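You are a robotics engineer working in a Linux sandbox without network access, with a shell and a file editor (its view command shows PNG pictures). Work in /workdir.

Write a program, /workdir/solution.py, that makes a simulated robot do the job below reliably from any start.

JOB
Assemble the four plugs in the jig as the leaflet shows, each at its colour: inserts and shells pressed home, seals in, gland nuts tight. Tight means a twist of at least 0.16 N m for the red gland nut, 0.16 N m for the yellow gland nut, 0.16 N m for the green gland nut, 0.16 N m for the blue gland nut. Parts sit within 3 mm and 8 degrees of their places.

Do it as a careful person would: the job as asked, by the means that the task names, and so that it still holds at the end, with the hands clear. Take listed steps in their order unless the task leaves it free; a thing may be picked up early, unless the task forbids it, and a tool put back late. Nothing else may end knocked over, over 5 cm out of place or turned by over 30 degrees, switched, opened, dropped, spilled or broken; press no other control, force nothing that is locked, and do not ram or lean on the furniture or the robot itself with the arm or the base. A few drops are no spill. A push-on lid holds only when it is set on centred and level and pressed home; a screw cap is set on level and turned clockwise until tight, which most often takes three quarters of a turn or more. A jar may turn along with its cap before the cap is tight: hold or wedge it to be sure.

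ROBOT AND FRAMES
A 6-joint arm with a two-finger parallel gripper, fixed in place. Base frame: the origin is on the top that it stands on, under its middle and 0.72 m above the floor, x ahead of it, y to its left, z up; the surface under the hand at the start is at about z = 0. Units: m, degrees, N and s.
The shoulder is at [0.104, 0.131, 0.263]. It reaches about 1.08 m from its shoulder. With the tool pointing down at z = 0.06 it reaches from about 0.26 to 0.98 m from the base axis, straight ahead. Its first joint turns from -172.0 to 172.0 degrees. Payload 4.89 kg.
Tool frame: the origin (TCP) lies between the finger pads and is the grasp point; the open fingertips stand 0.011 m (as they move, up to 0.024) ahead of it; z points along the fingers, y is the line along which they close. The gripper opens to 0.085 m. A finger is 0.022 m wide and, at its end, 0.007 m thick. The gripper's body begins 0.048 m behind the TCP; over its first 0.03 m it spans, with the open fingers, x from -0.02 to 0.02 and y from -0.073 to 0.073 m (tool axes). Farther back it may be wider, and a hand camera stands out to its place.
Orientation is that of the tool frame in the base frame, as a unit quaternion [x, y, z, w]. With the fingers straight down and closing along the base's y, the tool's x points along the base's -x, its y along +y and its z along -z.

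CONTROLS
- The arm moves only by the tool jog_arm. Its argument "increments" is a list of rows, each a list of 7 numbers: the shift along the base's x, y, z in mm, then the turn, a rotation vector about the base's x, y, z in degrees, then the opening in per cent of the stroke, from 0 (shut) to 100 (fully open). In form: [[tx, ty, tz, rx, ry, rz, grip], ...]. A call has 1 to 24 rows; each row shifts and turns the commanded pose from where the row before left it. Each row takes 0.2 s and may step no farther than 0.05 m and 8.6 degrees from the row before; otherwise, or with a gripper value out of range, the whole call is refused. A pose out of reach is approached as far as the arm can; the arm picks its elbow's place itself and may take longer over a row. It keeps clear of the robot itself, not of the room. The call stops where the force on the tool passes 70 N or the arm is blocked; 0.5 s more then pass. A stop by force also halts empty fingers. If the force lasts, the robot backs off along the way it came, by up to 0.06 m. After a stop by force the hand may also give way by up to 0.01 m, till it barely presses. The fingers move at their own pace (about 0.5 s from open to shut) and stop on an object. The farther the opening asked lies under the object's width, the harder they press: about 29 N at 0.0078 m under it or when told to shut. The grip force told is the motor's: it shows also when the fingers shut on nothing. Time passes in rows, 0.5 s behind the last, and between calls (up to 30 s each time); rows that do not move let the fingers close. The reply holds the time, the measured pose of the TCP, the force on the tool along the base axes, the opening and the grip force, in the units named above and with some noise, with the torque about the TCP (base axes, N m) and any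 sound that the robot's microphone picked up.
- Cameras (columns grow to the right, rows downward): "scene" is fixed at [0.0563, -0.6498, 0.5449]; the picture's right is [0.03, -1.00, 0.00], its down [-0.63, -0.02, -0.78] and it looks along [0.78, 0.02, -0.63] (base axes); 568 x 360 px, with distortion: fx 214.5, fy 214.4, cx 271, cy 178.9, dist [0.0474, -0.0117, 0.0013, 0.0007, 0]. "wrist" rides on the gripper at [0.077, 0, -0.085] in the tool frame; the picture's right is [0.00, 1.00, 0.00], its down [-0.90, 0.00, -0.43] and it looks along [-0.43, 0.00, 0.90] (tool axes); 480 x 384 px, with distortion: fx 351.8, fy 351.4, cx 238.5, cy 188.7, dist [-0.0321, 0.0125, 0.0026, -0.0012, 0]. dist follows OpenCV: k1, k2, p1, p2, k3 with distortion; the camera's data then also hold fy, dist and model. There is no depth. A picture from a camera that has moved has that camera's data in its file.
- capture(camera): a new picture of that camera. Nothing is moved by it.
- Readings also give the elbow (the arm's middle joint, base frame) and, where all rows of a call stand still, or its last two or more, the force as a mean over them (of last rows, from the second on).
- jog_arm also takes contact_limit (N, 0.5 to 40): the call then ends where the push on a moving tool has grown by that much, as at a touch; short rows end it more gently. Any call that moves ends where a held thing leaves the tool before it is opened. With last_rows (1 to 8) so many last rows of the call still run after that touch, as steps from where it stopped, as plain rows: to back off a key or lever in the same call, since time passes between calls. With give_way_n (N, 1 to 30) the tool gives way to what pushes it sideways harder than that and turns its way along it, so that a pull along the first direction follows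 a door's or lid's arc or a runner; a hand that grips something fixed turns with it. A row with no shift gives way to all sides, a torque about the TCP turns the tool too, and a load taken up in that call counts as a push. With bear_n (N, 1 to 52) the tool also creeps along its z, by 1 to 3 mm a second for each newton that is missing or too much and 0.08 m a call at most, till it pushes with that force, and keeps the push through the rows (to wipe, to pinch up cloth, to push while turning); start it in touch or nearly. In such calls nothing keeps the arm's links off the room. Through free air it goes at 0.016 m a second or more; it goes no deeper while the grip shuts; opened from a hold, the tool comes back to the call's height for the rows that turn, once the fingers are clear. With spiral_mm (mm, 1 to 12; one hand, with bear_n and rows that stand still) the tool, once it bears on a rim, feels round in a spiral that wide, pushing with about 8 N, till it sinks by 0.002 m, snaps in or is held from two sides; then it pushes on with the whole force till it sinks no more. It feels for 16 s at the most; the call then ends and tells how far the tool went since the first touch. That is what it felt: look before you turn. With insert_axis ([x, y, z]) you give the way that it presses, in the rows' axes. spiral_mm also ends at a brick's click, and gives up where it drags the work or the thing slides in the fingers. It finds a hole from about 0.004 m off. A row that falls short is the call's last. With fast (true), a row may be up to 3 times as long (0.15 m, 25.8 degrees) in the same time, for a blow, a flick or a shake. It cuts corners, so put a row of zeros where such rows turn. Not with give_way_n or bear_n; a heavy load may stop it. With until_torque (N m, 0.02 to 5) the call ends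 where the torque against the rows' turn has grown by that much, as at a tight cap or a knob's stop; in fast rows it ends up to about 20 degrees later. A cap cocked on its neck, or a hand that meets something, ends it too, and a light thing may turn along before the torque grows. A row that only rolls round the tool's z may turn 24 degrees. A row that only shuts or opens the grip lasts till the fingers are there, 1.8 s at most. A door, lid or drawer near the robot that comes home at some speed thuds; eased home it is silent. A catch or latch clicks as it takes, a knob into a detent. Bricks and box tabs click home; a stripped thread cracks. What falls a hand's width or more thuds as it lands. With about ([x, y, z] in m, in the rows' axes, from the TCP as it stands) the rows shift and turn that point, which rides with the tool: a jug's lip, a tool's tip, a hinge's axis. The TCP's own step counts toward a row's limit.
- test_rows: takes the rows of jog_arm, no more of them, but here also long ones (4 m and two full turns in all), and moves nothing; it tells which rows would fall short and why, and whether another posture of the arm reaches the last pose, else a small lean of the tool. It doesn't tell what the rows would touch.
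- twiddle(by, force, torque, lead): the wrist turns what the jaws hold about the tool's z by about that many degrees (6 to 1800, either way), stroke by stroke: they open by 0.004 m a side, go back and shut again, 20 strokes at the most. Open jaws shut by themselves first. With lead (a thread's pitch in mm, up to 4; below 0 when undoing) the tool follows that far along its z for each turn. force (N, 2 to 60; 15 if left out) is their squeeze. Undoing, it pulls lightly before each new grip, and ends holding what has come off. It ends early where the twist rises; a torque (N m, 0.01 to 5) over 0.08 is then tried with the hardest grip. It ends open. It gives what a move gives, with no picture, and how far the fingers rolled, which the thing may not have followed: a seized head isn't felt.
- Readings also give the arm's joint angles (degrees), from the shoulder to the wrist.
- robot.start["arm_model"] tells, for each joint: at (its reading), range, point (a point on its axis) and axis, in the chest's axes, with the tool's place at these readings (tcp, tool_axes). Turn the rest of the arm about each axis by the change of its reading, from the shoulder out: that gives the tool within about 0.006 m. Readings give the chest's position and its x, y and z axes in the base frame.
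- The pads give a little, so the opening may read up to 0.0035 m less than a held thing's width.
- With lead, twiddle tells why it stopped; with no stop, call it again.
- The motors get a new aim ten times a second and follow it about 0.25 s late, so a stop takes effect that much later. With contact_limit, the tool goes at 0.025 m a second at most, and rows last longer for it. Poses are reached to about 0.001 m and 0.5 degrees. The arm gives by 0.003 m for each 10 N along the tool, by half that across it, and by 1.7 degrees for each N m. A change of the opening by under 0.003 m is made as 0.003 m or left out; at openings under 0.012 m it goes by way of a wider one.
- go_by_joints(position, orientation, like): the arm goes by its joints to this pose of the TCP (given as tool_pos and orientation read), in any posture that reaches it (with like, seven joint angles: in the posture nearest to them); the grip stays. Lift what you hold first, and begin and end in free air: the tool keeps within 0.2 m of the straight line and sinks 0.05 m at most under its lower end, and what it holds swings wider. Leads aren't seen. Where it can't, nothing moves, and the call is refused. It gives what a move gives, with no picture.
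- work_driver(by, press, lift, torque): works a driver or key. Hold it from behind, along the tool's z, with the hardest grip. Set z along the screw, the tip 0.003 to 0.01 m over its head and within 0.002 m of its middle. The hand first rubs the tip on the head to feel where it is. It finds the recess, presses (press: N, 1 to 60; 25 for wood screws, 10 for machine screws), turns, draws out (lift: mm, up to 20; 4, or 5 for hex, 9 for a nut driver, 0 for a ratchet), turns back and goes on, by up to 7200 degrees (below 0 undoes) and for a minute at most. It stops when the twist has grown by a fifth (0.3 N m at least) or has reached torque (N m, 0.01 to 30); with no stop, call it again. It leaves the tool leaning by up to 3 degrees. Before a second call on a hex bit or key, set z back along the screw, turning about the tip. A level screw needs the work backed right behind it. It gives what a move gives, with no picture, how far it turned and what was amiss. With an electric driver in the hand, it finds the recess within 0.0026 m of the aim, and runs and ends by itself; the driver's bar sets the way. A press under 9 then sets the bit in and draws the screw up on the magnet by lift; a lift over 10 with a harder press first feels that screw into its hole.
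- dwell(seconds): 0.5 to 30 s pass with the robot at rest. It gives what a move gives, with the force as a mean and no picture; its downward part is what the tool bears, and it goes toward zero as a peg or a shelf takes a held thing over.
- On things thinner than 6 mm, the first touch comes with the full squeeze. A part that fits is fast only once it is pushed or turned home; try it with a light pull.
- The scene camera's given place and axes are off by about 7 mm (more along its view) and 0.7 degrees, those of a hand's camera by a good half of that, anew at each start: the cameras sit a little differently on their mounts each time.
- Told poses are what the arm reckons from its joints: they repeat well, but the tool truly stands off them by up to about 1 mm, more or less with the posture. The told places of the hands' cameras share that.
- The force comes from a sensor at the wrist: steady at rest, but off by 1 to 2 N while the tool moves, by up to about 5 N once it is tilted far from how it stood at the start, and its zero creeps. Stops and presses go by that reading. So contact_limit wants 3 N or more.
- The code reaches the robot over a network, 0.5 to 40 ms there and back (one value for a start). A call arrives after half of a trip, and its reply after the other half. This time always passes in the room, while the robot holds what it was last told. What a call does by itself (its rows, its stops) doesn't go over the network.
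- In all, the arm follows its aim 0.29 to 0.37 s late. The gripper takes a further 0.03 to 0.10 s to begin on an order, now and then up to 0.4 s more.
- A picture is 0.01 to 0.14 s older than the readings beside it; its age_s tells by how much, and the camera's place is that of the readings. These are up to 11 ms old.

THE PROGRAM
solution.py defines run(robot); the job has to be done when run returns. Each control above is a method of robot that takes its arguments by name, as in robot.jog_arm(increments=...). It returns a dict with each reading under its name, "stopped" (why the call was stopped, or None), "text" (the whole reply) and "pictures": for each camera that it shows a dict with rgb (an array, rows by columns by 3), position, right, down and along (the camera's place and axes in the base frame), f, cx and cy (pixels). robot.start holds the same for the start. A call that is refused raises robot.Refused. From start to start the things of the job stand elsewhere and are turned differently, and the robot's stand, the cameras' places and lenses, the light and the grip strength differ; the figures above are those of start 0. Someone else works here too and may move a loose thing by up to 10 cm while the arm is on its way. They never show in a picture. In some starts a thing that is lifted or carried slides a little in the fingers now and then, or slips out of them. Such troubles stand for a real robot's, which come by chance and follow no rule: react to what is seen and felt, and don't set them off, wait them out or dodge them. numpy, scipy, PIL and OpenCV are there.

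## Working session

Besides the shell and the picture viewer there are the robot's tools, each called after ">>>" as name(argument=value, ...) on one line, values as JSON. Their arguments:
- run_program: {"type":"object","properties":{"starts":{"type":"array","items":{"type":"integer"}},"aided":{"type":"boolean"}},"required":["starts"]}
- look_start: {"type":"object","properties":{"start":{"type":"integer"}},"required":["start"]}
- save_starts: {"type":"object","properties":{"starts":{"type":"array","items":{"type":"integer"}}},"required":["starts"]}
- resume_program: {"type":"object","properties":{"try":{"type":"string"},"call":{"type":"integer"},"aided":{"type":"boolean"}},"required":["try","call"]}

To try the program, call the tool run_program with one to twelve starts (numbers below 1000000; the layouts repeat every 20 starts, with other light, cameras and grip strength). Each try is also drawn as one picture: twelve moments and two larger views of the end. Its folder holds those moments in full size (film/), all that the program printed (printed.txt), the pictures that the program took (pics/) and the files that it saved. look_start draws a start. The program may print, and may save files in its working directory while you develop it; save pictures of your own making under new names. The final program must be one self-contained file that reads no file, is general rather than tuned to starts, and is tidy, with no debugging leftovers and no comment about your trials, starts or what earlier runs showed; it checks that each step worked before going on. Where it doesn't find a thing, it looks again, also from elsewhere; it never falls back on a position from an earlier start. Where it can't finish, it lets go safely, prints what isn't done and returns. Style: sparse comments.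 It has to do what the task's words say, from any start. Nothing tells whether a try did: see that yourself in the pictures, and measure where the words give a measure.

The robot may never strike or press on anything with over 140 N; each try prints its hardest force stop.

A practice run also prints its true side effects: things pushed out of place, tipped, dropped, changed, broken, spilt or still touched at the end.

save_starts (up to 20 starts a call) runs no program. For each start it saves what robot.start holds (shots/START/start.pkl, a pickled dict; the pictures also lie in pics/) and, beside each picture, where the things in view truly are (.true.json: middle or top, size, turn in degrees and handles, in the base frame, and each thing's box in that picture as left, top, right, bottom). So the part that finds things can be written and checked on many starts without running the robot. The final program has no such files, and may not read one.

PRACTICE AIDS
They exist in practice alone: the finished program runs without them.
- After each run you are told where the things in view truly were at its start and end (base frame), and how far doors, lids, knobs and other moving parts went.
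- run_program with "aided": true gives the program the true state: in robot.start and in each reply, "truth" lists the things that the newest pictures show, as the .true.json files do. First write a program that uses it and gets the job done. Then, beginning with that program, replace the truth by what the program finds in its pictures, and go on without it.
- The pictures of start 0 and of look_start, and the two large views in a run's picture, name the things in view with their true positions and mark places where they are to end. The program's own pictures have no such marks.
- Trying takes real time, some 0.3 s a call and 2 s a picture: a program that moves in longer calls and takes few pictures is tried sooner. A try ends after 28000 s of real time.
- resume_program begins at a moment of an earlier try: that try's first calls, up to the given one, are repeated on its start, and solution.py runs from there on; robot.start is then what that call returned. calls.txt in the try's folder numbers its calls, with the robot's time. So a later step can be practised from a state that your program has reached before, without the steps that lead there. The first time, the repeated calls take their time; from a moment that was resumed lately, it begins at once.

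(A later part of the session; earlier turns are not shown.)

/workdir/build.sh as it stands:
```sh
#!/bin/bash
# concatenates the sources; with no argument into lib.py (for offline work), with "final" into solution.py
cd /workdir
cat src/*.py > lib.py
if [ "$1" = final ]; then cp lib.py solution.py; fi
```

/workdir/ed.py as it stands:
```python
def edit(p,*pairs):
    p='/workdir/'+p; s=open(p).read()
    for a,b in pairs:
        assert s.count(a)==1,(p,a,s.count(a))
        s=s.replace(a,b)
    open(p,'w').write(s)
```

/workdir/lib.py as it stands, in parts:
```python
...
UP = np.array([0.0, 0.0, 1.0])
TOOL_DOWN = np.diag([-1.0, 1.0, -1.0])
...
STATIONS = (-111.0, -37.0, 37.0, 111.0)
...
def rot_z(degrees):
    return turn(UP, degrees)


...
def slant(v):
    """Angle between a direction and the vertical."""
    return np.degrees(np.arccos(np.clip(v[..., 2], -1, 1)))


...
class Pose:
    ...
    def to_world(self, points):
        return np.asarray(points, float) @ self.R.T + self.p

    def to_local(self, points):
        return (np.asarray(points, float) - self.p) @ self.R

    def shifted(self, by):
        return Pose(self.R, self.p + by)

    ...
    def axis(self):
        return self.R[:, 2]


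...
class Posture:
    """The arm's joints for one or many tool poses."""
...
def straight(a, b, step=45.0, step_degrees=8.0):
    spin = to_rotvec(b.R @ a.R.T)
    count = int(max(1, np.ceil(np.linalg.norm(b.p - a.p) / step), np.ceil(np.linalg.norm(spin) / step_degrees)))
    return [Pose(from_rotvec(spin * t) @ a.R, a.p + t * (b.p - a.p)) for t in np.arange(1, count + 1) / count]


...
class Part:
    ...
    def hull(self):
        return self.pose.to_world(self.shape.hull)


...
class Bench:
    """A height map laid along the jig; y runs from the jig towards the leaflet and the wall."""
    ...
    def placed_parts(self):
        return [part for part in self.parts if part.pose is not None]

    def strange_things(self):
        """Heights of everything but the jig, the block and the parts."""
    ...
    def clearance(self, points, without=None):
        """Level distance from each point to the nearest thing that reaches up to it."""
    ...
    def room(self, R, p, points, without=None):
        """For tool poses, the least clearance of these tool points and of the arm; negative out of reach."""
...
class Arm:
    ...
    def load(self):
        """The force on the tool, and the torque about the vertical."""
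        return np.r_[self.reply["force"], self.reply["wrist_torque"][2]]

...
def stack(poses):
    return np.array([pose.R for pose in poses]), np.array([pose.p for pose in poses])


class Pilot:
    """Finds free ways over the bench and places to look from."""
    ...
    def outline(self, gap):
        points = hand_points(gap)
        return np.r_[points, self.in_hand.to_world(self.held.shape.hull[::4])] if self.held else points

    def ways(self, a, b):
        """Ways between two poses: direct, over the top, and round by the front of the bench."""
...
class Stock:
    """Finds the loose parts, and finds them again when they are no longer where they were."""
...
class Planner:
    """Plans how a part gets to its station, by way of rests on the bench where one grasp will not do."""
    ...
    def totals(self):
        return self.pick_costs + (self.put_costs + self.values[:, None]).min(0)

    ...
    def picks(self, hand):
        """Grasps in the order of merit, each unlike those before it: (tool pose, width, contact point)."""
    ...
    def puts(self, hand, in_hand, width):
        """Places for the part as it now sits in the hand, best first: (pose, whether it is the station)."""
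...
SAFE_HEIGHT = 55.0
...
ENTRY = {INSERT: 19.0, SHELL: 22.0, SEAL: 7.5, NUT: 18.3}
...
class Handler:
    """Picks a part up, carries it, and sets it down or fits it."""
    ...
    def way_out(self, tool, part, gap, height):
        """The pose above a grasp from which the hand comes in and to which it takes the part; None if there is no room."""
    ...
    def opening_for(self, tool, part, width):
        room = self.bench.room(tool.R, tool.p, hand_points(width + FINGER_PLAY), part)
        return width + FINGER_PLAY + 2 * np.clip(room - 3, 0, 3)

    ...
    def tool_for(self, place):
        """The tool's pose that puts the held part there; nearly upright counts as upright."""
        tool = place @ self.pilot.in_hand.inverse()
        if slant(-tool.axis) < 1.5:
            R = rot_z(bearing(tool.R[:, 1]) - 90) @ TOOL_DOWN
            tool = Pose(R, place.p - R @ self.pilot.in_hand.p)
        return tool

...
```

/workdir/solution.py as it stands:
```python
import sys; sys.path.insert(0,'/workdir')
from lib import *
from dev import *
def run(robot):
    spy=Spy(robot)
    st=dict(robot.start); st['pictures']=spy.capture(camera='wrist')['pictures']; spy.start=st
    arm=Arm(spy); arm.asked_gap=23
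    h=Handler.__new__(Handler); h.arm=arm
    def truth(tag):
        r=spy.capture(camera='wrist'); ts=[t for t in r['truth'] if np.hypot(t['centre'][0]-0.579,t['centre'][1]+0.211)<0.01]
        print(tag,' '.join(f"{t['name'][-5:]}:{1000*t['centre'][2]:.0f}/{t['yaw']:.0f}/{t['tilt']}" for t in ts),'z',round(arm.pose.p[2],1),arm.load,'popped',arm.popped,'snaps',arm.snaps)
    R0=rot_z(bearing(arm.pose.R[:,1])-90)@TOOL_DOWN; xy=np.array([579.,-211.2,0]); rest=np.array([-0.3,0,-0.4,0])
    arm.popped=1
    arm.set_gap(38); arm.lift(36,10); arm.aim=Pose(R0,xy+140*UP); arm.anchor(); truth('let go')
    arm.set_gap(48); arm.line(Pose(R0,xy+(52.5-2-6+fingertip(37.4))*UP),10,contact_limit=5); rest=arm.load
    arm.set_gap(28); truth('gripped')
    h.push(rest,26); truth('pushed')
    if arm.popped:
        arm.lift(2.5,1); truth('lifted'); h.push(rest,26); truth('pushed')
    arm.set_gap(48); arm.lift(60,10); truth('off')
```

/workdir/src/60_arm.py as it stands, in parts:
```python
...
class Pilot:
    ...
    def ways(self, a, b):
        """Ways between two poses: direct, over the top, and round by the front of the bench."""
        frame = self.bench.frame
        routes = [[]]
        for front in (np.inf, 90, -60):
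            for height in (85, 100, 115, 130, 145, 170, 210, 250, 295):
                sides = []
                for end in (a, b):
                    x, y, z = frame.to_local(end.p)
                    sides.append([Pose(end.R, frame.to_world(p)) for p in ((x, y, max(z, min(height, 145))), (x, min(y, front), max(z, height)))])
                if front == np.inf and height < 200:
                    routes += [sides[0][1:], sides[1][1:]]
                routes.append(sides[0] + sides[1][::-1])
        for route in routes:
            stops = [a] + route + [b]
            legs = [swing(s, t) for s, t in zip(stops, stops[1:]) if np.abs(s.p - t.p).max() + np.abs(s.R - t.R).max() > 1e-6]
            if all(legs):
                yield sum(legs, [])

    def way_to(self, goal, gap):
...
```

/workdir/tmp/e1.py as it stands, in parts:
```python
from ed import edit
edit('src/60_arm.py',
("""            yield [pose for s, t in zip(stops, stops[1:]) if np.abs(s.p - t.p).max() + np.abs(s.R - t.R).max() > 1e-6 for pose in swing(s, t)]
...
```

```bash
cd /workdir; sed -n 868,945p runs/020_start16/log.txt | cut -c1-200; cat > tmp/st.py <<'EOF'
import sys,pickle; sys.path.insert(0,'/workdir')
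from lib import *
import lib
np.set_printoptions(precision=1,suppress=True,linewidth=170)
class FakeArm:
    def can_follow(s,w): return True
def load_state(path,leaflet=None):
    d=pickle.load(open(path,'rb')); P=lambda t:t and Pose(*t)
    b=Bench(P(d['jig'])); b.block=P(d['block']); b.carved=d['carved'].astype(float)
    if 'leaflet' in d: b.leaflet,b.leaflet_half=P(d['leaflet']),d['leaflet_half']
    else: b.leaflet,b.leaflet_half=b.frame@Pose(rot_z(leaflet[2]),[*leaflet[:2],0]),210
    arm=FakeArm(); arm.aim=P(d['aim']); arm.gap=d['width']; pil=Pilot(arm,b); st=Stock(pil)
    for p,(pose,station) in zip(st.parts,d['parts']): p.pose=P(pose); p.station=station
    part=st.parts[d['part']]
    if part.pose is None: pil.held,pil.in_hand=part,P(d['in_hand'])
    h=Handler(st); h.width=d['width']
    return b,pil,st,h,part
EOF
cat > tmp/d1.py <<'EOF'
from st import *
b,pil,st,h,part=load_state('/workdir/runs/020_start16/state_625.pkl',(40,215,0))
a=pil.arm.aim; print('aim',b.frame.to_local(a.p),slant(-a.axis),a.axis@b.frame.R,Posture(a.R,a.p).roll)
pts=pil.outline(28)
print('room',b.room(a.R,a.p,pts))
c=b.clearance(a.to_world(pts)); i=np.argsort(c)[:6]; print(np.c_[pts[i],b.frame.to_local(a.to_world(pts[i])),c[i]])
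goal=Pose(rot_z(0)@TOOL_DOWN,b.frame.to_world([-111,0,130]))
for k,way in enumerate(pil.ways(a,goal)):
    R,p=stack([pose for s,t in zip([a]+way,way) for pose in straight(s,t,16,4)])
    r=b.room(R,p,pts); print(k,len(way),r[:14])
EOF
cd tmp; python3 d1.py
```

```text
608 t=668 jog 1  [ 736.1 -368.1  108.3] F [-2.9, 0.3, 12.6] T [0.02, 0.05, 0.03] gap 0.0 33.0 j6 -143.4 
609 t=670 jog 2  [ 736.1 -368.2  108.5] F [-1.5, 0.6, 5.6] T [0.03, 0.02, 0.03] gap 0.0 33.4 j6 -143.5 
610 t=671 jog 2  [ 735.6 -368.   134.3] F [-0.4, -0.2, 0.4] T [0.01, -0.05, 0.01] gap 0.0 32.2 j6 -143.5 
<< press 0.02
>> install gland nut red call 610
>> move_on red gland nut red call 610
>> locate red gland nut call 610
612 t=676 jog 20  [697.1 103.8  99.8] F [-0.9, -0.2, 0.2] T [0.04, -0.13, 0.01] gap 85.2 0.1 j6 -2.8 
613 t=676 go_ 0  [697.1 103.5  99.7] F [-0.9, -0.2, 0.4] T [0.03, -0.11, 0.02] gap 85.2 0.1 j6 -2.9 
614 capture locate
616 t=679 jog 7  [680.7 140.6  86.8] F [-1.8, 0.8, 0.1] T [-0.06, -0.16, 0.09] gap 85.2 0.2 j6 50.2 
617 capture locate
== located red gland nut <717.8 106.2 11.4 tilt 1.5 x@0> err [-0.2  1.2  0.4] true tilt 0
>> reach red gland nut . call 617
619 t=684 jog 6  [716.1 108.2  79. ] F [-0.5, 0.2, 0.6] T [-0.01, -0.04, 0.03] gap 40.0 0.0 j6 44.9 
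<< reach <716.0 108.1 28.9 tilt 171.4 x@135>
621 capture reach
>> has_moved red gland nut . call 621
== hover red gland nut 0.9 err [-0.2  1.2  0.4] true tilt 0
<< has_moved False
>> pick red gland nut <716.0 108.1 28.9 tilt 171.4 x@135> call 621
622 t=687 jog 6 {'contact_limit': 6} [716.5 108.4  29. ] F [-0.7, -0.3, 0.7] T [0.06, -0.07, 0.04] gap 40.0 0.0 j6 44.9 
623 t=689 jog 2  [716.4 108.5  28.8] F [-0.7, -0.2, 0.5] T [0.04, -0.07, 0.03] gap 27.6 42.3 j6 44.9 
624 t=691 jog 5  [716.6 108.5  78.5] F [-0.5, 0.1, -0.2] T [-0.01, -0.06, -0.01] gap 27.6 42.0 j6 44.9 
>> carry . call 624
>> check_hold call 624
625 capture check_hold
== in hand [-0.5  0.1 17.5] lean -9.9 [0.83] err [-0.3  0.3  0.3] true tilt 0
<< check_hold 0.44
!! carry found no place for the red gland nut
== dumped 625
!! move_on found no place for the red gland nut
!! install found no place for the red gland nut
>> recover . call 625
PRINT Trouble: found no place for the red gland nut.
626 t=697 jog 2 {'contact_limit': 10} [716.5 108.8  93.6] F [-0.6, -0.1, 0.0] T [0.02, -0.07, 0.01] gap 27.6 42.2 j6 44.9 
>> put_away call 626
627 t=703 jog 8 {'contact_limit': 4} [717.2 108.9  28.5] F [-0.7, 0.1, 1.2] T [-0.02, -0.12, 0.04] gap 27.6 42.2 j6 44.9 stopped in row 8: the force on the tool changed by as much as was asked; the co
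>> let_go 55.00 call 627
628 t=704 jog 2  [717.2 108.9  28.4] F [-1.2, -0.1, 0.7] T [0.03, -0.14, 0.04] gap 33.6 0.0 j6 44.9 
629 t=706 jog 4  [717.4 109.1  83.4] F [-0.5, -0.2, 0.3] T [0.05, -0.04, 0.01] gap 33.6 0.1 j6 44.9 
630 t=707 jog 2  [717.5 109.2  83.4] F [-0.6, 0.1, 0.1] T [0.0, -0.06, 0.01] gap 41.6 0.0 j6 44.9 
631 t=710 jog 6 {'contact_limit': 12} [717.3 109.  133.4] F [-0.4, 0.1, 0.3] T [-0.02, -0.05, 0.0] gap 41.6 0.1 j6 44.9 
>> install gland nut red call 631
>> move_on red gland nut red call 631
>> locate red gland nut call 631
633 t=711 jog 2  [713.2 109.8 103.5] F [-0.9, 0.3, 1.2] T [0.0, -0.09, 0.04] gap 85.2 0.0 j6 45.6 
634 t=712 go_ 0  [713.1 108.7 103.4] F [-0.6, 0.4, 0.7] T [-0.02, -0.05, 0.02] gap 85.2 0.0 j6 45.5 
635 capture locate
637 t=715 jog 9  [647.9  84.8 125.2] F [-0.5, -0.5, -0.2] T [0.07, -0.09, 0.03] gap 85.2 0.1 j6 -21.7 
638 capture locate
== located red gland nut <719.1 106.9 11.3 tilt 1.0 x@0> err [0.1 0.9 0.3] true tilt 0
>> reach red gland nut . call 638
640 t=721 jog 9  [717.6 109.8  79.3] F [-0.7, -0.1, 0.2] T [0.02, -0.09, 0.02] gap 40.0 0.2 j6 44.9 
<< reach <717.2 109.0 28.7 tilt 170.9 x@135>
642 capture reach
>> has_moved red gland nut . call 642
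== hover red gland nut 0.91 err [0.1 0.9 0.3] true tilt 0
<< has_moved False
>> pick red gland nut <717.2 109.0 28.7 tilt 170.9 x@135> call 642
643 t=724 jog 6 {'contact_limit': 6} [717.3 108.9  28.4] F [-0.8, 0.2, 0.6] T [-0.01, -0.09, 0.03] gap 40.0 0.0 j6 44.7 
644 t=725 jog 2  [717.3 109.   28.4] F [-0.9, 0.3, 0.6] T [-0.02, -0.11, 0.03] gap 27.6 42.2 j6 44.7 
645 t=727 jog 5  [717.3 109.1  79.4] F [-0.1, 0.4, 0.2] T [-0.04, 0.01, 0.0] gap 27.6 41.8 j6 44.7 
>> carry . call 645
>> check_hold call 645
646 capture check_hold
== in hand [-0.4  0.  17.2] lean -10.1 [0.82] err [0.4 0.9 0.5] true tilt 0
<< check_hold 0.44
!! carry found no place for the red gland nut
== dumped 646
!! move_on found no place for the red gland nut
!! install found no place for the red gland nut
>> recover . call 646
PRINT Trouble: found no place for the red gland nut.
647 t=734 jog 2 {'contact_limit': 10} [718.  109.2  94.2] F [-0.3, 0.2, 0.5] T [-0.01, -0.02, -0.01] gap 27.6 42.0 j6 44.7 
>> put_away call 647
648 t=739 jog 8 {'contact_limit': 4} [717.8 109.2  28. ] F [-0.7, 0.0, 1.3] T [0.01, -0.13, 0.03] gap 27.6 42.2 j6 44.7 stopped in row 8: the force on the tool changed by as much as was asked; the com
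>> let_go 55.00 call 648
aim [-241.   321.8   79. ] 8.617770753850058 [ 0.1 -0.  -1. ] 44.840587926264796
room 8.125
[[ -62.     0.   -66.  -189.6  322.5  153.6    8.1]
 [ -62.    25.   -66.  -189.7  347.5  153.4    8.1]
 [ -62.   -25.   -66.  -189.5  297.5  153.8    8.1]
 [ -62.     0.  -118.  -197.4  322.9  205.    15.6]
 [ -62.   -25.  -118.  -197.3  297.9  205.2   15.6]
 [ -62.    25.  -118.  -197.5  347.9  204.8   15.6]]
0 8 [-0.6 -0.6 -0.6 -0.6 -0.6 -0.6 -0.6 -0.6 -0.6 11.9 25.6 38.1 53.1 61.9]
1 9 [ 8.1 -0.6 -0.6 -0.6 -0.6 -0.6 -0.6 -0.6 -0.6 -0.6 11.9 25.6 38.1 58.1]
2 8 [-0.6 -0.6 -0.6 -0.6 -0.6 -0.6 -0.6 -0.6 -0.6 11.9 25.6 38.1 53.1 61.9]
3 9 [ 8.1 -0.6 -0.6 -0.6 -0.6 -0.6 -0.6 -0.6 -0.6 -0.6 11.9 25.6 38.1 58.1]
4 9 [ 8.1  8.1 -0.6 -0.6 -0.6 -0.6 -0.6 -0.6 -0.6 -0.6  4.4 16.9 30.6 44.4]
5 8 [-0.6 -0.6 -0.6 -0.6 -0.6 -0.6 -0.6 -0.6 -0.6 11.9 25.6 38.1 53.1 61.9]
6 9 [ 8.1  8.1 -0.6 -0.6 -0.6 -0.6 -0.6 -0.6 -0.6 -0.6  4.4 16.9 30.6 44.4]
7 9 [ 8.1  8.1  8.1 -0.6 -0.6 -0.6 -0.6 -0.6 -0.6 -0.6 -0.6  4.4 16.9 30.6]
8 8 [-0.6 -0.6 -0.6 -0.6 -0.6 -0.6 -0.6 -0.6 -0.6 11.9 25.6 38.1 53.1 61.9]
9 9 [ 8.1  8.1  8.1 -0.6 -0.6 -0.6 -0.6 -0.6 -0.6 -0.6 -0.6  4.4 16.9 30.6]
10 10 [ 8.1  8.1  8.1  8.1 -0.6 -0.6 -0.6 -0.6 -0.6 -0.6 -0.6 -0.6 10.6 24.4]
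11 8 [-0.6 -0.6 -0.6 -0.6 -0.6 -0.6 -0.6 -0.6 -0.6 11.9 25.6 38.1 53.1 61.9]
12 10 [ 8.1  8.1  8.1  8.1 -0.6 -0.6 -0.6 -0.6 -0.6 -0.6 -0.6 -0.6 10.6 24.4]
13 10 [ 8.1  8.1  8.1  8.1  8.1 -9.  -0.6 -0.6 -0.6 -0.6  0.6 -0.6 -0.6  3.1]
14 9 [-0.6 -0.6 -0.6 -0.6 -0.6 -0.6 -0.6 -0.6 -0.6 11.9 30.6 44.4 58.1 61.9]
15 11 [ 8.1  8.1  8.1  8.1  8.1 -9.  -0.6 -0.6 -0.6 -0.6  0.6 -0.6 -0.6  5.6]
16 10 [ 8.1  8.1  8.1 -9.  -9.  -9.  -9.  -9.  -0.6  6.9  1.9 -0.6 -0.6 11.9]
17 10 [-0.6 -0.6 -0.6 -0.6 -0.6 -0.6 -0.6 -0.6 -0.6  1.9 14.4 26.9 38.1 56.9]
18 13 [ 8.1  8.1  8.1  8.1  8.1 -9.  -9.  -9.  -9.  -9.  -0.6  6.9  3.1 -0.6]
19 15 [ 8.1  8.1  8.1  8.1  8.1 -9.  -9.  -9.  -9.  -9.  -9.  -9.  -9.  -9. ]
20 17 [ 8.1  8.1  8.1  8.1  8.1 -9.  -9.  -9.  -9.  -9.  -9.  -9.  -9.  -9. ]
21 19 [ 8.1  8.1  8.1  8.1  8.1 -9.  -9.  -9.  -9.  -9.  -9.  -9.  -9.  -9. ]
22 13 [ 8.1  5.6  3.1  0.6 -0.6 -0.6 -0.6 13.1 25.6 34.6 38.4 44.6 53.6 61.9]
23 13 [ 8.1  8.1  5.6  3.1  0.6 -0.6  1.9 14.4 28.1 34.1 36.4 40.4 47.9 56.6]
24 13 [ 8.1  8.1  8.1  5.6  3.1  0.6 -0.6  1.9 14.4 28.1 35.1 36.4 42.4 50.1]
25 14 [ 8.1  8.1  8.1  8.1  5.6  3.1  0.6  3.1 16.9 29.4 33.4 36.1 38.9 46.1]
26 15 [ 8.1  8.1  8.1  8.1  8.1 -9.   5.6  3.1  0.6  3.1 16.9 29.4 35.4 37.9]
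27 16 [ 8.1  8.1  8.1  8.1  8.1 -9.   5.6  3.1  4.4 18.1 31.9 34.4 36.6 39.4]
28 17 [ 8.1  8.1  8.1  8.1  8.1 -9.   5.6  3.1  4.4 18.1 31.9 35.1 36.6 44.6]
29 18 [ 8.1  8.1  8.1  8.1  8.1 -9.   5.6  3.1  4.4 18.1 31.9 35.1 40.9 50.9]
30 20 [ 8.1  8.1  8.1  8.1  8.1 -9.  -9.   4.4  1.9 10.6 33.6 35.9 38.9 44.6]
31 19 [ 8.1  3.1 -0.6 -0.6 -0.6 -0.6  1.9 15.6 15.6 16.6 24.1 35.4 48.9 61.4]
32 19 [ 8.1  8.1  3.1 -0.6 -0.6 -0.6  3.1 16.9 17.4 16.9 18.1 27.1 38.1 51.6]
33 19 [ 8.1  8.1  8.1  3.1 -0.6 -0.6 -0.6  3.1 16.9 18.1 16.9 21.1 30.6 44.1]
34 20 [ 8.1  8.1  8.1  8.1  3.1 -0.6 -0.6  4.4 18.1 20.1 19.1 19.4 25.9 37.1]
35 21 [ 8.1  8.1  8.1  8.1  8.1 -9.   3.1 -0.6 -0.6  4.4 18.1 20.9 19.6 22.9]
36 21 [ 8.1  8.1  8.1  8.1  8.1 -9.   3.1 -0.6  5.6  6.4 18.1 20.9 22.1 28.4]
37 21 [ 8.1  8.1  8.1  8.1  8.1 -9.   3.1 -0.6  5.6 19.4 22.4 21.9 22.1 31.4]
38 22 [ 8.1  8.1  8.1  8.1  8.1 -9.   3.1 -0.6  5.6 19.4 23.1 21.9 24.4 34.6]
39 23 [ 8.1  8.1  8.1  8.1  8.1 -9.   3.1 -0.6  5.6 19.4 23.1 21.9 27.4 40.4]
```

```bash
cd /workdir; cat > tmp/e2.py <<'EOF'
from ed import edit
edit('src/60_arm.py',
('''        """Ways between two poses: direct, over the top, and round by the front of the bench."""
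        frame = self.bench.frame
        routes = [[]]
        for front in (np.inf, 90, -60):
''','''        """Ways between two poses: direct, over the top, and round by the front of the bench, if need be wide of the leaflet."""
        frame = self.bench.frame
        routes = [[]]
        for front, wide in ((np.inf, 0), (90, 0), (90, 40), (-60, 0), (-60, 40)):
'''),
("""                    x, y, z = frame.to_local(end.p)
""","""                    x, y, z = frame.to_local(end.p)
                    x += wide * np.sign(x) * (y > 130)
"""))
EOF
PYTHONPATH=. python3 tmp/e2.py && ./build.sh; cat > tmp/d2.py <<'EOF'
from st import *
import time
for path,leaf in(('020_start16/state_625',(40,215,0)),('020_start16/state_903',(40,215,0)),('020_start13/state_266',(10,215,0)),('020_start8/state_357',(-5,205,0))):
    b,pil,st,h,part=load_state(f'/workdir/runs/{path}.pkl',leaf)
    a=pil.arm.aim; print(path,part,'aim',b.frame.to_local(a.p),round(slant(-a.axis)),a.axis@b.frame.R,round(Posture(a.R,a.p).roll),'held',pil.held, 'room',b.room(a.R,a.p,pil.outline(h.width)))
    if pil.held:
        part.pose=a@pil.in_hand; k=b.parts.index(part)%4
        pl=Planner(b,part,b.jig@Pose(np.eye(3),[STATIONS[k],0,0])); part.pose=None
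        for place,home in pl.puts(a,pil.in_hand,h.width):
            tool=h.tool_for(place); drop=place.to_world(part.shape.hull)[:,2].min()
            above=tool.shifted((ENTRY[part.shape]+12 if home else SAFE_HEIGHT-drop)*UP); t0=time.time()
            w=pil.way_to(above,h.width); print('  ',home,b.frame.to_local(above.p),round(slant(-above.axis)),round(Posture(above.R,above.p).roll),w and len(w),f'{time.time()-t0:.1f}s')
            if w: break
EOF
cd tmp; python3 d2.py; sed -n 340,372p ../runs/020_start13/log.txt | cut -c1-180
```

```text
020_start16/state_625 red gland nut aim [-241.   321.8   79. ] 9 [ 0.1 -0.  -1. ] 45 held red gland nut room 8.125
   False [-120.1 -156.5   82.7] 10 87 19 0.3s
020_start16/state_903 red gland nut aim [-240.9  324.1   79.2] 9 [ 0.2 -0.  -1. ] 45 held red gland nut room 8.125
   False [-120.  -156.3   82.7] 10 87 19 0.3s
020_start13/state_266 yellow shell aim [324.7   1.3  76.1] 0 [ 0. -0. -1.] 80 held yellow shell room 0.625
   True [-37.    0.1  96.7] 0 96 None 0.4s
   True [-37.    0.   96.7] 0 21 None 0.5s
   True [-37.1   0.   96.7] 0 6 None 0.6s
   True [-37.1   0.   96.7] 0 -9 None 0.6s
   True [-36.9   0.   96.7] 0 141 None 0.5s
   True [-37.    0.1  96.7] 0 66 None 0.6s
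   True [-37.    0.1  96.7] 0 51 None 0.5s
   True [-37.1  -0.   96.7] 0 -39 None 0.7s
   True [-37.   -0.1  96.7] 0 -84 None 1.0s
   True [-37.    0.   96.7] 0 126 None 0.6s
   True [-37.    0.1  96.7] 0 81 None 0.6s
   True [-37.    0.   96.7] 0 36 None 0.6s
020_start8/state_357 red insert aim [183.5 -78.7  85.4] 21 [-0.2 -0.3 -0.9] -11 held red insert room 61.875
250 t=316 jog 2  [ 259.8 -458.3   61.5] F [-0.8, -0.3, 0.1] T [0.03, -0.1, -0.01] gap 48.0 0.1 j6 22.3 
251 t=318 jog 3  [ 259.3 -458.    97.7] F [-0.2, -0.1, -0.4] T [0.0, -0.04, 0.0] gap 48.0 0.0 j6 22.3 
<< move_on True
>> install shell yellow call 251
>> move_on yellow shell yellow call 251
>> locate yellow shell call 251
253 t=321 jog 11  [ 262.7 -884.2  119.6] F [-0.5, 0.9, -0.2] T [-0.14, -0.07, 0.02] gap 85.2 0.0 j6 -11.1 
254 t=322 go_ 0  [ 262.4 -884.8  119.2] F [-0.2, 0.8, -0.2] T [-0.13, -0.04, 0.01] gap 85.2 0.0 j6 -11.1 
255 capture locate
257 t=325 jog 11  [ 286.8 -882.4  116.4] F [-1.7, 0.5, -0.9] T [-0.09, -0.18, 0.07] gap 85.2 0.1 j6 70.0 
258 capture locate
== located yellow shell <262.6 -894.1 21.8 tilt 0.3 x@-0> err [-0.4 -0.1 -0.2] true tilt 0
>> reach yellow shell . call 258
260 t=327 jog 5  [ 262.9 -893.3   76.8] F [-0.7, 0.1, 0.1] T [-0.03, -0.11, 0.01] gap 50.1 0.0 j6 79.4 
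<< reach <262.7 -894.1 31.5 tilt 179.7 x@15>
262 capture reach
>> has_moved yellow shell . call 262
== hover yellow shell 0.89 err [-0.4 -0.1 -0.2] true tilt 0
<< has_moved False
>> pick yellow shell <262.7 -894.1 31.5 tilt 179.7 x@15> call 262
263 t=330 jog 5 {'contact_limit': 6} [ 263.1 -893.7   31.6] F [-0.5, -0.1, 1.0] T [-0.02, -0.08, 0.0] gap 50.1 0.0 j6 79.4 
264 t=331 jog 2  [ 263.1 -893.7   31.8] F [-0.5, -0.2, 1.7] T [0.02, -0.07, 0.01] gap 37.2 23.6 j6 79.4 
265 t=332 jog 4  [ 262.9 -894.1   75.8] F [-0.2, 0.6, 0.0] T [-0.11, -0.03, -0.02] gap 37.2 23.8 j6 79.4 
>> carry . call 265
>> check_hold call 265
266 capture check_hold
== in hand [-0.1 -0.   9.6] lean -0.0 [0.9] err [-0.2 -0.1  0.2] true tilt 0
<< check_hold 0.52
!! carry found no place for the yellow shell
== dumped 266
!! move_on found no place for the yellow shell
!! install found no place for the yellow shell
>> recover . call 266
```

```bash
cd /workdir/tmp; cat > d3.py <<'EOF'
from st import *
b,pil,st,h,part=load_state('/workdir/runs/020_start13/state_266.pkl',(10,215,0))
a=pil.arm.aim; pts=pil.outline(h.width)
c=b.clearance(a.to_world(pts)); i=np.argsort(c)[:6]; print(np.c_[pts[i],b.frame.to_local(a.to_world(pts[i])),c[i]])
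for p in b.placed_parts(): print(p,b.frame.to_local(p.centre),end='; ')
print('block',b.frame.to_local(b.block.p))
S=b.strange_things(); i0=np.round((b.frame.to_local(a.p)[:2]+b.HALF)/5).astype(int)
print(S[i0[0]-12:i0[0]+13,i0[1]-12:i0[1]+13].astype(int))
goal=Pose(a.R,b.frame.to_world([-37,0,97]))
for k,way in enumerate(pil.ways(a,goal)):
    R,p=stack([pose for s,t in zip([a]+way,way) for pose in straight(s,t,16,4)])
    r=b.room(R,p,pts); 
    if k in(0,7,10,13,16,18): print(k,len(way),r[:14])
b,pil,st,h,part=load_state('/workdir/runs/020_start8/state_357.pkl',(-5,205,0))
print(pil.in_hand.p,pil.in_hand.R,h.width)
EOF
python3 d3.py; sed -n 372,400p ../runs/020_start13/log.txt | cut -c1-180; grep -n "^>>\|^!!\|^==\|^PRINT" ../runs/020_start8/log.txt | sed -n 25,175p | cut -c1-130 | grep -v "check_hold\|has_moved\|hover\|>> install\|!! install\|!! move_on\|>> move_on\|>> locate"
```

```text
[[  4.8 -17.8  31.3 306.2   1.2  44.8   0.6]
 [  5.5 -18.7  22.8 305.2   1.8  53.3   1.9]
 [  0.  -18.7  16.8 306.6  -3.5  59.4   1.9]
 [  0.  -18.7  22.8 306.6  -3.6  53.4   1.9]
 [  0.  -18.5  31.3 306.8  -3.5  44.8   1.9]
 [ 18.4   0.   31.3 320.   18.9  44.7   1.9]]
red insert [-111.    -0.    29.6]; yellow insert [-37.   -0.   29.6]; green insert [37.   0.  29.6]; blue insert [111.    0.   29.6]; red shell [-111.    -0.    53.1]; green shell [213.6 -14.7  22.7]; blue shell [204.4 115.6  20.9]; seal [386.6  20.2   9.2]; seal [267.   85.8   8.1]; seal [276.8 157.8   8.3]; seal [212.3  39.    8.3]; red gland nut [-270.2  178.5    9.9]; yellow gland nut [-141.6  132.8   10.2]; green gland nut [-202.1  152.9   10.2]; blue gland nut [-288.6  306.2   10.9]; block [-264.6   26.2   11.4]
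[[ 0  0  0  0  0  0  0  0  0  0  0  0  0  0  0  0  0  0  0  0  0  0  0  0  0]
 [ 0  0  0  0  0  0  0  0  0  0  0  0  0  0  0  0  0  0  0  0  0  0  0  0  0]
 [ 0  0  0  0  0  0  0  0  0  0  0  0  0  0  0  0  0  0  0  0  0  0  0  0  0]
 [ 0  0  0  0  0  0  0  0  0  0  0  0  0  0  0  0  0  0  0  0  0  0  0  0  0]
 [ 0  0  0  0  0  0  0  0  0  0  0  0  0  0  0  0  0  0  0  0  0  0  0  0  0]
 [ 0  0  0  0  0  0  0  0  0  0  0  0  0  0  0  0  0  0  0  0  0  0  0  0  0]
 [ 0  0  0  0  0  0  0  0  0  0  0  0  0  0  0  0  0  0  0  0  0  0  0  0  0]
 [ 0  0  0  0  0  0  0  0  0  0  0  0  0  0  0  0  0  0  0  0  0  0  0  0  0]
 [ 0  0  0  0  0  0  0  0  0  0  0  0  0  0  0  0  0  0  0  0  0  0  0  0  0]
 [ 0  0  0  0  0  0  0  0  0  0 40 40 60 40 40  0  0  0  0  0  0  0  0  0  0]
 [ 0  0  0  0  0  0  0  0  0  0 40 60 60 60 40 40  0  0  0  0  0  0  0  0  0]
 [ 0  0  0  0  0  0  0  0  0 40 60 60 60 60 60 40  0  0  0  0  0  0  0  0  0]
 [ 0  0  0  0  0  0  0  0  0 40 60 60 60 60 60 60 40  0  0  0  0  0  0  0  0]
 [ 0  0  0  0  0  0  0  0  0 40 60 60 60 60 60 40  0  0  0  0  0  0  0  0  0]
 [ 0  0  0  0  0  0  0  0  0  0 40 60 60 60 40 40  0  0  0  0  0  0  0  0  0]
 [ 0  0  0  0  0  0  0  0  0  0  0 40 40 40 40  0  0  0  0  0  0  0  0  0  0]
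 [ 0  0  0  0  0  0  0  0  0  0  0  0 25 25  0  0  0  0  0  0  0  0  0  0  0]
 [ 0  0  0  0  0  0  0  0  0  0  0  0  0  0  0  0  0  0  0  0  0  0  0  0  0]
 [ 0  0  0  0  0  0  0  0  0  0  0  0  0  0  0  0  0  0  0  0  0  0  0  0  0]
 [ 0  0  0  0  0  0  0  0  0  0  0  0  0  0  0  0  0  0  0  0  0  0  0  0  0]
 [ 0  0  0  0  0  0  0  0  0  0  0  0  0  0  0  0  0  0  0  0  0  0  0  0  0]
 [ 0  0  0  0  0  0  0  0  0  0  0  0  0  0  0  0  0  0  0  0  0  0  0  0  0]
 [ 0  0  0  0  0  0  0  0  0  0  0  0  0  0  0  0  0  0  0  0  0  0  0  0  0]
 [ 0  0  0  0  0  0  0  0  0  0  0  0  0  0  0  0  0  0  0  0  0  0  0  0  0]
 [ 0  0  0  0  0  0  0  0  0  0  0  0  0  0  0  0  0  0  0  0  0  0  0  0  0]]
0 8 [-0.6 -0.6 -0.6 15.6 30.9 46.1 61.1 60.6 47.4 32.4 17.9  3.1 61.9 61.9]
7 9 [-9.  -9.  -9.  61.9 61.9 61.9 61.9 61.9 61.9 61.9 61.9 61.9 61.9 61.9]
10 10 [-9.  -9.  -9.  -9.  61.9 61.9 61.9 61.9 61.9 61.9 61.9 61.9 61.9 61.9]
13 10 [-9.  -9.  -9.  -9.  -9.  -9.  61.9 61.9 61.9 61.9 61.9 61.9 61.9 61.9]
16 10 [-9.  -9.  -9.  -9.  -9.  -9.  61.9 61.9 61.9 61.9 61.9 61.9 61.9 61.9]
18 14 [-9.  -9.  -9.  -9.  -9.  -9.  -9.  -9.  61.9 61.9 61.9 61.9 61.9 61.9]
[ 4.2 -0.2 18.1] [[ 0.3  0.4  0.9]
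 [-0.8  0.6 -0. ]
 [-0.6 -0.7  0.5]] 37.0
>> recover . call 266
PRINT Trouble: found no place for the yellow shell.
267 t=339 jog 2 {'contact_limit': 10} [ 263.  -894.1   91.3] F [-0.4, 0.1, -0.4] T [-0.03, -0.04, -0.01] gap 37.2 23.9 j6 79.4 
>> put_away call 267
269 t=342 jog 10  [  99.9 -530.5   61.4] F [-0.5, -0.4, 0.3] T [0.05, -0.05, 0.01] gap 37.2 23.5 j6 64.7 
270 t=344 jog 4 {'contact_limit': 4} [  99.9 -530.6   31.8] F [-0.7, 0.2, 0.8] T [-0.06, -0.11, 0.01] gap 37.2 23.6 j6 64.7 stopped in row 4: the force on the tool changed by as mu
>> let_go 55.00 call 270
271 t=346 jog 2  [  99.9 -530.6   31.8] F [-0.4, 0.3, 0.4] T [-0.05, -0.08, 0.01] gap 49.5 0.0 j6 64.7 
272 t=347 jog 4  [ 100.1 -530.    86.7] F [-0.8, 0.6, 0.3] T [-0.09, -0.12, 0.01] gap 49.5 0.1 j6 64.7 
273 t=348 jog 2  [ 100.1 -530.1   86.7] F [-0.3, 0.6, 0.0] T [-0.09, -0.06, 0.02] gap 57.6 0.1 j6 64.7 
274 t=351 jog 5 {'contact_limit': 12} [  99.9 -530.2  129.4] F [-0.8, 0.5, -0.3] T [-0.08, -0.11, 0.0] gap 57.6 0.0 j6 64.7 
>> install shell yellow call 274
>> move_on yellow shell yellow call 274
>> locate yellow shell call 274
276 t=353 jog 2  [  93.7 -534.3  120.4] F [-0.5, 0.0, 0.9] T [-0.02, -0.06, 0.0] gap 85.2 0.0 j6 64.9 
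277 t=354 go_ 0  [  93.7 -534.3  120.4] F [-0.3, -0.1, 0.7] T [0.0, -0.03, 0.0] gap 85.2 0.0 j6 64.9 
278 capture locate
280 t=357 jog 13  [ 104.9 -556.9  116.5] F [-1.1, -0.6, 0.4] T [0.05, -0.13, -0.1] gap 85.2 0.1 j6 160.7 
281 capture locate
== located yellow shell <99.7 -530.6 22.0 tilt 0.3 x@0> err [-0.3  0.4  0. ] true tilt 0
>> reach yellow shell . call 281
283 t=359 jog 4  [  99.8 -530.9   75.6] F [-0.3, 0.2, 0.2] T [-0.03, -0.04, 0.0] gap 49.2 0.0 j6 154.9 
<< reach <99.7 -530.6 31.8 tilt 179.7 x@-75>
285 capture reach
>> has_moved yellow shell . call 285
== hover yellow shell 0.9 err [-0.3  0.4  0. ] true tilt 0
<< has_moved False
>> pick yellow shell <99.7 -530.6 31.8 tilt 179.7 x@-75> call 285
286 t=362 jog 5 {'contact_limit': 6} [  99.9 -531.1   32.1] F [-0.3, 0.2, 0.7] T [-0.06, -0.06, 0.02] gap 49.2 0.1 j6 154.9 
98:>> recover . call 92
99:PRINT Trouble: the red insert is not where it was.
103:>> take call 94
161:== stock red insert <136.8 -706.1 17.8 tilt 105.3 x@-146>
168:== located red insert <136.5 -706.2 18.3 tilt 105.0 x@-147> err [-0.5  0.8  0.3] true tilt 106
169:>> reach red insert . call 184
170:== dumped 184
171:>> nudge red insert call 184
178:>> recover . call 190
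179:PRINT Trouble: there was no room to take the red insert.
190:== located yellow insert <133.2 -352.3 26.8 tilt 0.5 x@122> err [ 0.2  0.7 -0.2] true tilt 0 dyaw 0.6
191:>> reach yellow insert . call 199
198:>> pick yellow insert <133.1 -352.4 53.5 tilt 179.5 x@-73> call 203
202:>> carry . call 206
205:== in hand [-0.4 -0.5 27.2] lean -0.1 [0.72, 0.54, 0.53, 0.52, 0.59, 0.56, 0.59, 0.53] err [ 0.5  1.  -0.2] true tilt 0 dyaw 0
210:== in hand [-0.2 -0.7 27. ] lean -0.1 [0.67, 0.41, 0.47, 0.55, 0.61, 0.59, 0.57, 0.49] err [-1.3  0.3  0.7] true tilt 1 dyaw 0
213:>> fit <259.3 -532.4 30.1 tilt 0.0 x@-89> call 211
219:>> feed . 57.08 call 216
232:>> push . 26 call 227
237:>> let_go 34.00 call 231
249:== located green insert <342.9 -380.5 21.7 tilt 0.7 x@38> err [-0.1  0.5 -0.3] true tilt 0 dyaw 1.7
250:>> reach green insert . call 240
257:>> pick green insert <342.8 -380.8 48.4 tilt 179.3 x@-37> call 244
261:>> carry . call 247
264:== in hand [-0.2 -0.5 26.8] lean 0.2 [0.73, 0.4, 0.51, 0.52, 0.58, 0.59, 0.59, 0.56] err [-0.2  0.9 -0.6] true tilt 0 dyaw 1.3
269:== in hand [-0.1 -0.7 26.8] lean 0.2 [0.8, 0.49, 0.57, 0.7, 0.77, 0.72, 0.67, 0.59] err [-0.4  1.3 -0.2] true tilt 1 dyaw 0.1
272:>> fit <260.0 -606.4 30.1 tilt 0.0 x@91> call 252
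278:>> feed . 56.93 call 257
290:>> push . 26 call 267
295:>> let_go 34.00 call 271
307:== located blue insert <167.5 -408.7 27.0 tilt 0.2 x@122> err [ 0.5  1.3 -0. ] true tilt 0 dyaw 0.8
308:>> reach blue insert . call 280
315:>> pick blue insert <167.6 -408.7 53.7 tilt 179.8 x@-58> call 284
319:>> carry . call 287
322:== in hand [-0.  -0.5 26.4] lean -0.1 [0.8] err [0.  1.1 0.4] true tilt 0 dyaw 0.8
327:== in hand [ 0.  -0.6 26.4] lean -0.1 [0.81] err [-0.5 -0.3 -0.3] true tilt 0 dyaw 0.2
330:>> fit <260.6 -680.4 30.1 tilt 0.0 x@-89> call 292
336:>> feed . 56.49 call 297
348:>> push . 26 call 307
353:>> let_go 34.00 call 311
365:== located red insert <141.6 -694.9 18.9 tilt 105.7 x@162> err [-0.4  1.1  0.9] true tilt 106
366:>> reach red insert . call 320
367:== dumped 320
368:>> nudge red insert call 320
375:>> recover . call 326
376:PRINT Trouble: there was no room to take the red insert.
386:== located red insert <175.1 -712.6 17.6 tilt 104.6 x@-177> err [ 0.1  0.4 -0.4] true tilt 105
387:>> reach red insert . call 334
388:== dumped 334
389:>> nudge red insert call 334
396:>> recover . call 340
397:PRINT Trouble: there was no room to take the red insert.
408:== located red insert <162.8 -750.0 17.8 tilt 104.7 x@-177> err [-0.2  1.  -0.2] true tilt 106
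409:>> reach red insert . call 349
416:>> pick red insert <170.0 -758.1 33.9 tilt 159.4 x@106> call 353
420:>> carry . call 356
423:== in hand [ 4.2 -0.2 18.1] lean 120.0 [0.77, 0.52, 0.57, 0.64, 0.7, 0.68, 0.52, 0.5] err [-0.3  0.   0.1] true tilt 106
425:!! carry found no place for the red insert
426:== dumped 357
429:>> recover . call 357
430:PRINT Trouble: found no place for the red insert.
432:>> put_away call 358
435:>> let_go 55.00 call 361
448:== located red insert <100.4 -529.2 18.7 tilt 104.7 x@-178> err [-0.6  0.8  0.7] true tilt 106
449:>> reach red insert . call 372
456:>> pick red insert <108.3 -539.9 32.9 tilt 151.5 x@104> call 376
460:>> carry . call 379
463:== in hand [ 2.1 -0.2 24.3] lean 126.1 [0.63, 0.33, 0.41, 0.55, 0.63, 0.68, 0.54, 0.52] err [-0.8 -0.2 -4.2] true tilt 105
468:== in hand [ 2.1 -0.3 24.1] lean 126.2 [0.72, 0.39, 0.52, 0.72, 0.71, 0.7, 0.52, 0.44] err [-2.8  2.1 -3.3] true tilt 144
471:>> set_down <99.2 -530.9 18.9 tilt 142.0 x@-0> call 384
474:>> let_go 55.00 call 386
487:== located red insert <101.2 -531.4 19.3 tilt 142.5 x@-3> err [0.2 0.6 0.3] true tilt 142
488:>> reach red insert . call 398
495:>> pick red insert <100.7 -544.3 30.0 tilt 127.5 x@88> call 402
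499:>> carry . call 405
502:== in hand [-1.  -0.4 16.5] lean -89.5 [0.82, 0.36, 0.55, 0.62, 0.73, 0.74, 0.45, 0.58] err [-0.1 -0.3  0.1] true tilt 142
507:== in hand [-1.3 -0.6 16.6] lean -89.4 [0.83] err [0.5 0.8 1. ] true tilt 48
510:>> set_down <99.2 -530.9 15.5 tilt 48.0 x@120> call 410
513:>> let_go 55.00 call 412
524:== located red insert <98.6 -531.4 15.8 tilt 49.3 x@120> err [-0.4  0.6  0.8] true tilt 48
525:>> reach red insert . call 421
532:>> pick red insert <116.1 -521.1 33.2 tilt 130.7 x@-150> call 425
536:>> carry . call 428
539:== in hand [-0.6 -0.4 26. ] lean -0.0 [0.78, 0.59, 0.59, 0.63, 0.73, 0.62, 0.61, 0.58] err [0.5 0.7 0.6] true tilt 48
544:== in hand [-0.7 -0.6 26.2] lean 0.0 [0.79, 0.54, 0.65, 0.68, 0.75, 0.73, 0.71, 0.57] err [-0.  -0.4  0.6] true tilt 1 dyaw 1.
547:>> fit <258.6 -458.4 30.1 tilt 0.0 x@91> call 433
553:>> feed . 56.33 call 438
```

```bash
cd /workdir/tmp; cat > d4.py <<'EOF'
from st import *
for n in(184,320,334):
    b,pil,st,h,part=load_state(f'/workdir/runs/020_start8/state_{n}.pkl',(-5,205,0))
    station=b.jig@Pose(np.eye(3),[STATIONS[0],0,0])
    pl=Planner(b,part,station); print(n,part,b.frame.to_local(part.centre),'axis',part.pose.axis@b.frame.R,'x',part.pose.R[:,0]@b.frame.R,'low',part.hull()[:,2].min(),'picks',np.isfinite(pl.pick_costs).sum(),'totals',np.isfinite(pl.totals()).sum(),pl.totals().min())
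    print('  near',[(str(p),b.frame.to_local(p.centre)) for p in b.placed_parts() if p is not part and np.linalg.norm(p.centre-part.centre)<110])
    for tool,w,c in pl.picks(pil.arm.aim):
        gap=h.opening_for(tool,part,w); above=h.way_out(tool,part,gap,max(SAFE_HEIGHT,part.hull()[:,2].max()+10))
        print('   ',round(slant(-tool.axis)),w,above is not None, above and bool(pil.way_to(above,gap)))
    S=b.strange_things(); i0=np.round((b.frame.to_local(part.centre)[:2]+b.HALF)/5).astype(int)
    if n==184: print(S[i0[0]-14:i0[0]+15:2,i0[1]-14:i0[1]+15:2].astype(int))
EOF
python3 d4.py
```

```text
184 red insert [ 135.7 -124.4   18.3] axis [-0.7 -0.7 -0.3] x [ 0.4 -0.6  0.7] low 0.0905198660689237 picks 0 totals 0 inf
  near [('red shell', array([ 142.3, -157.7,   21. ]))]
[[0 0 0 0 0 0 0 0 0 0 0 0 0 0 0]
 [0 0 0 0 0 0 0 0 0 0 0 0 0 0 0]
 [0 0 0 0 0 0 0 0 0 0 0 0 0 0 0]
 [0 0 0 0 0 0 0 0 0 0 0 0 0 0 0]
 [0 0 0 0 0 0 0 0 0 0 0 0 0 0 0]
 [0 0 0 0 0 0 0 0 0 0 0 0 0 0 0]
 [0 0 0 0 0 0 0 0 0 0 0 0 0 0 0]
 [0 0 0 0 0 0 0 0 0 0 0 0 0 0 0]
 [0 0 0 0 0 0 0 0 0 0 0 0 0 0 0]
 [0 0 0 0 0 0 0 0 0 0 0 0 0 0 0]
 [0 0 0 0 0 0 0 0 0 0 0 0 0 0 0]
 [0 0 0 0 0 0 0 0 0 0 0 0 0 0 0]
 [0 0 0 0 0 0 0 0 0 0 0 0 0 0 0]
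 [0 0 0 0 0 0 0 0 0 0 0 0 0 0 0]
 [0 0 0 0 0 0 0 0 0 0 0 0 0 0 0]]
320 red insert [ 124.4 -119.1   18.9] axis [-0.6 -0.8 -0.3] x [-0.1 -0.3  1. ] low 0.7905630436533926 picks 0 totals 0 inf
  near [('red shell', array([ 142.3, -157.7,   21. ]))]
334 red insert [142.4 -85.8  17.6] axis [-0.5 -0.8 -0.3] x [ 0.  -0.3  1. ] low -0.5507689022670377 picks 123 totals 0 inf
  near [('blue insert', array([111. ,   0. ,  29.1])), ('red shell', array([ 142.3, -157.7,   21. ])), ('green shell', array([229.2, -34.5,  23.2]))]
```

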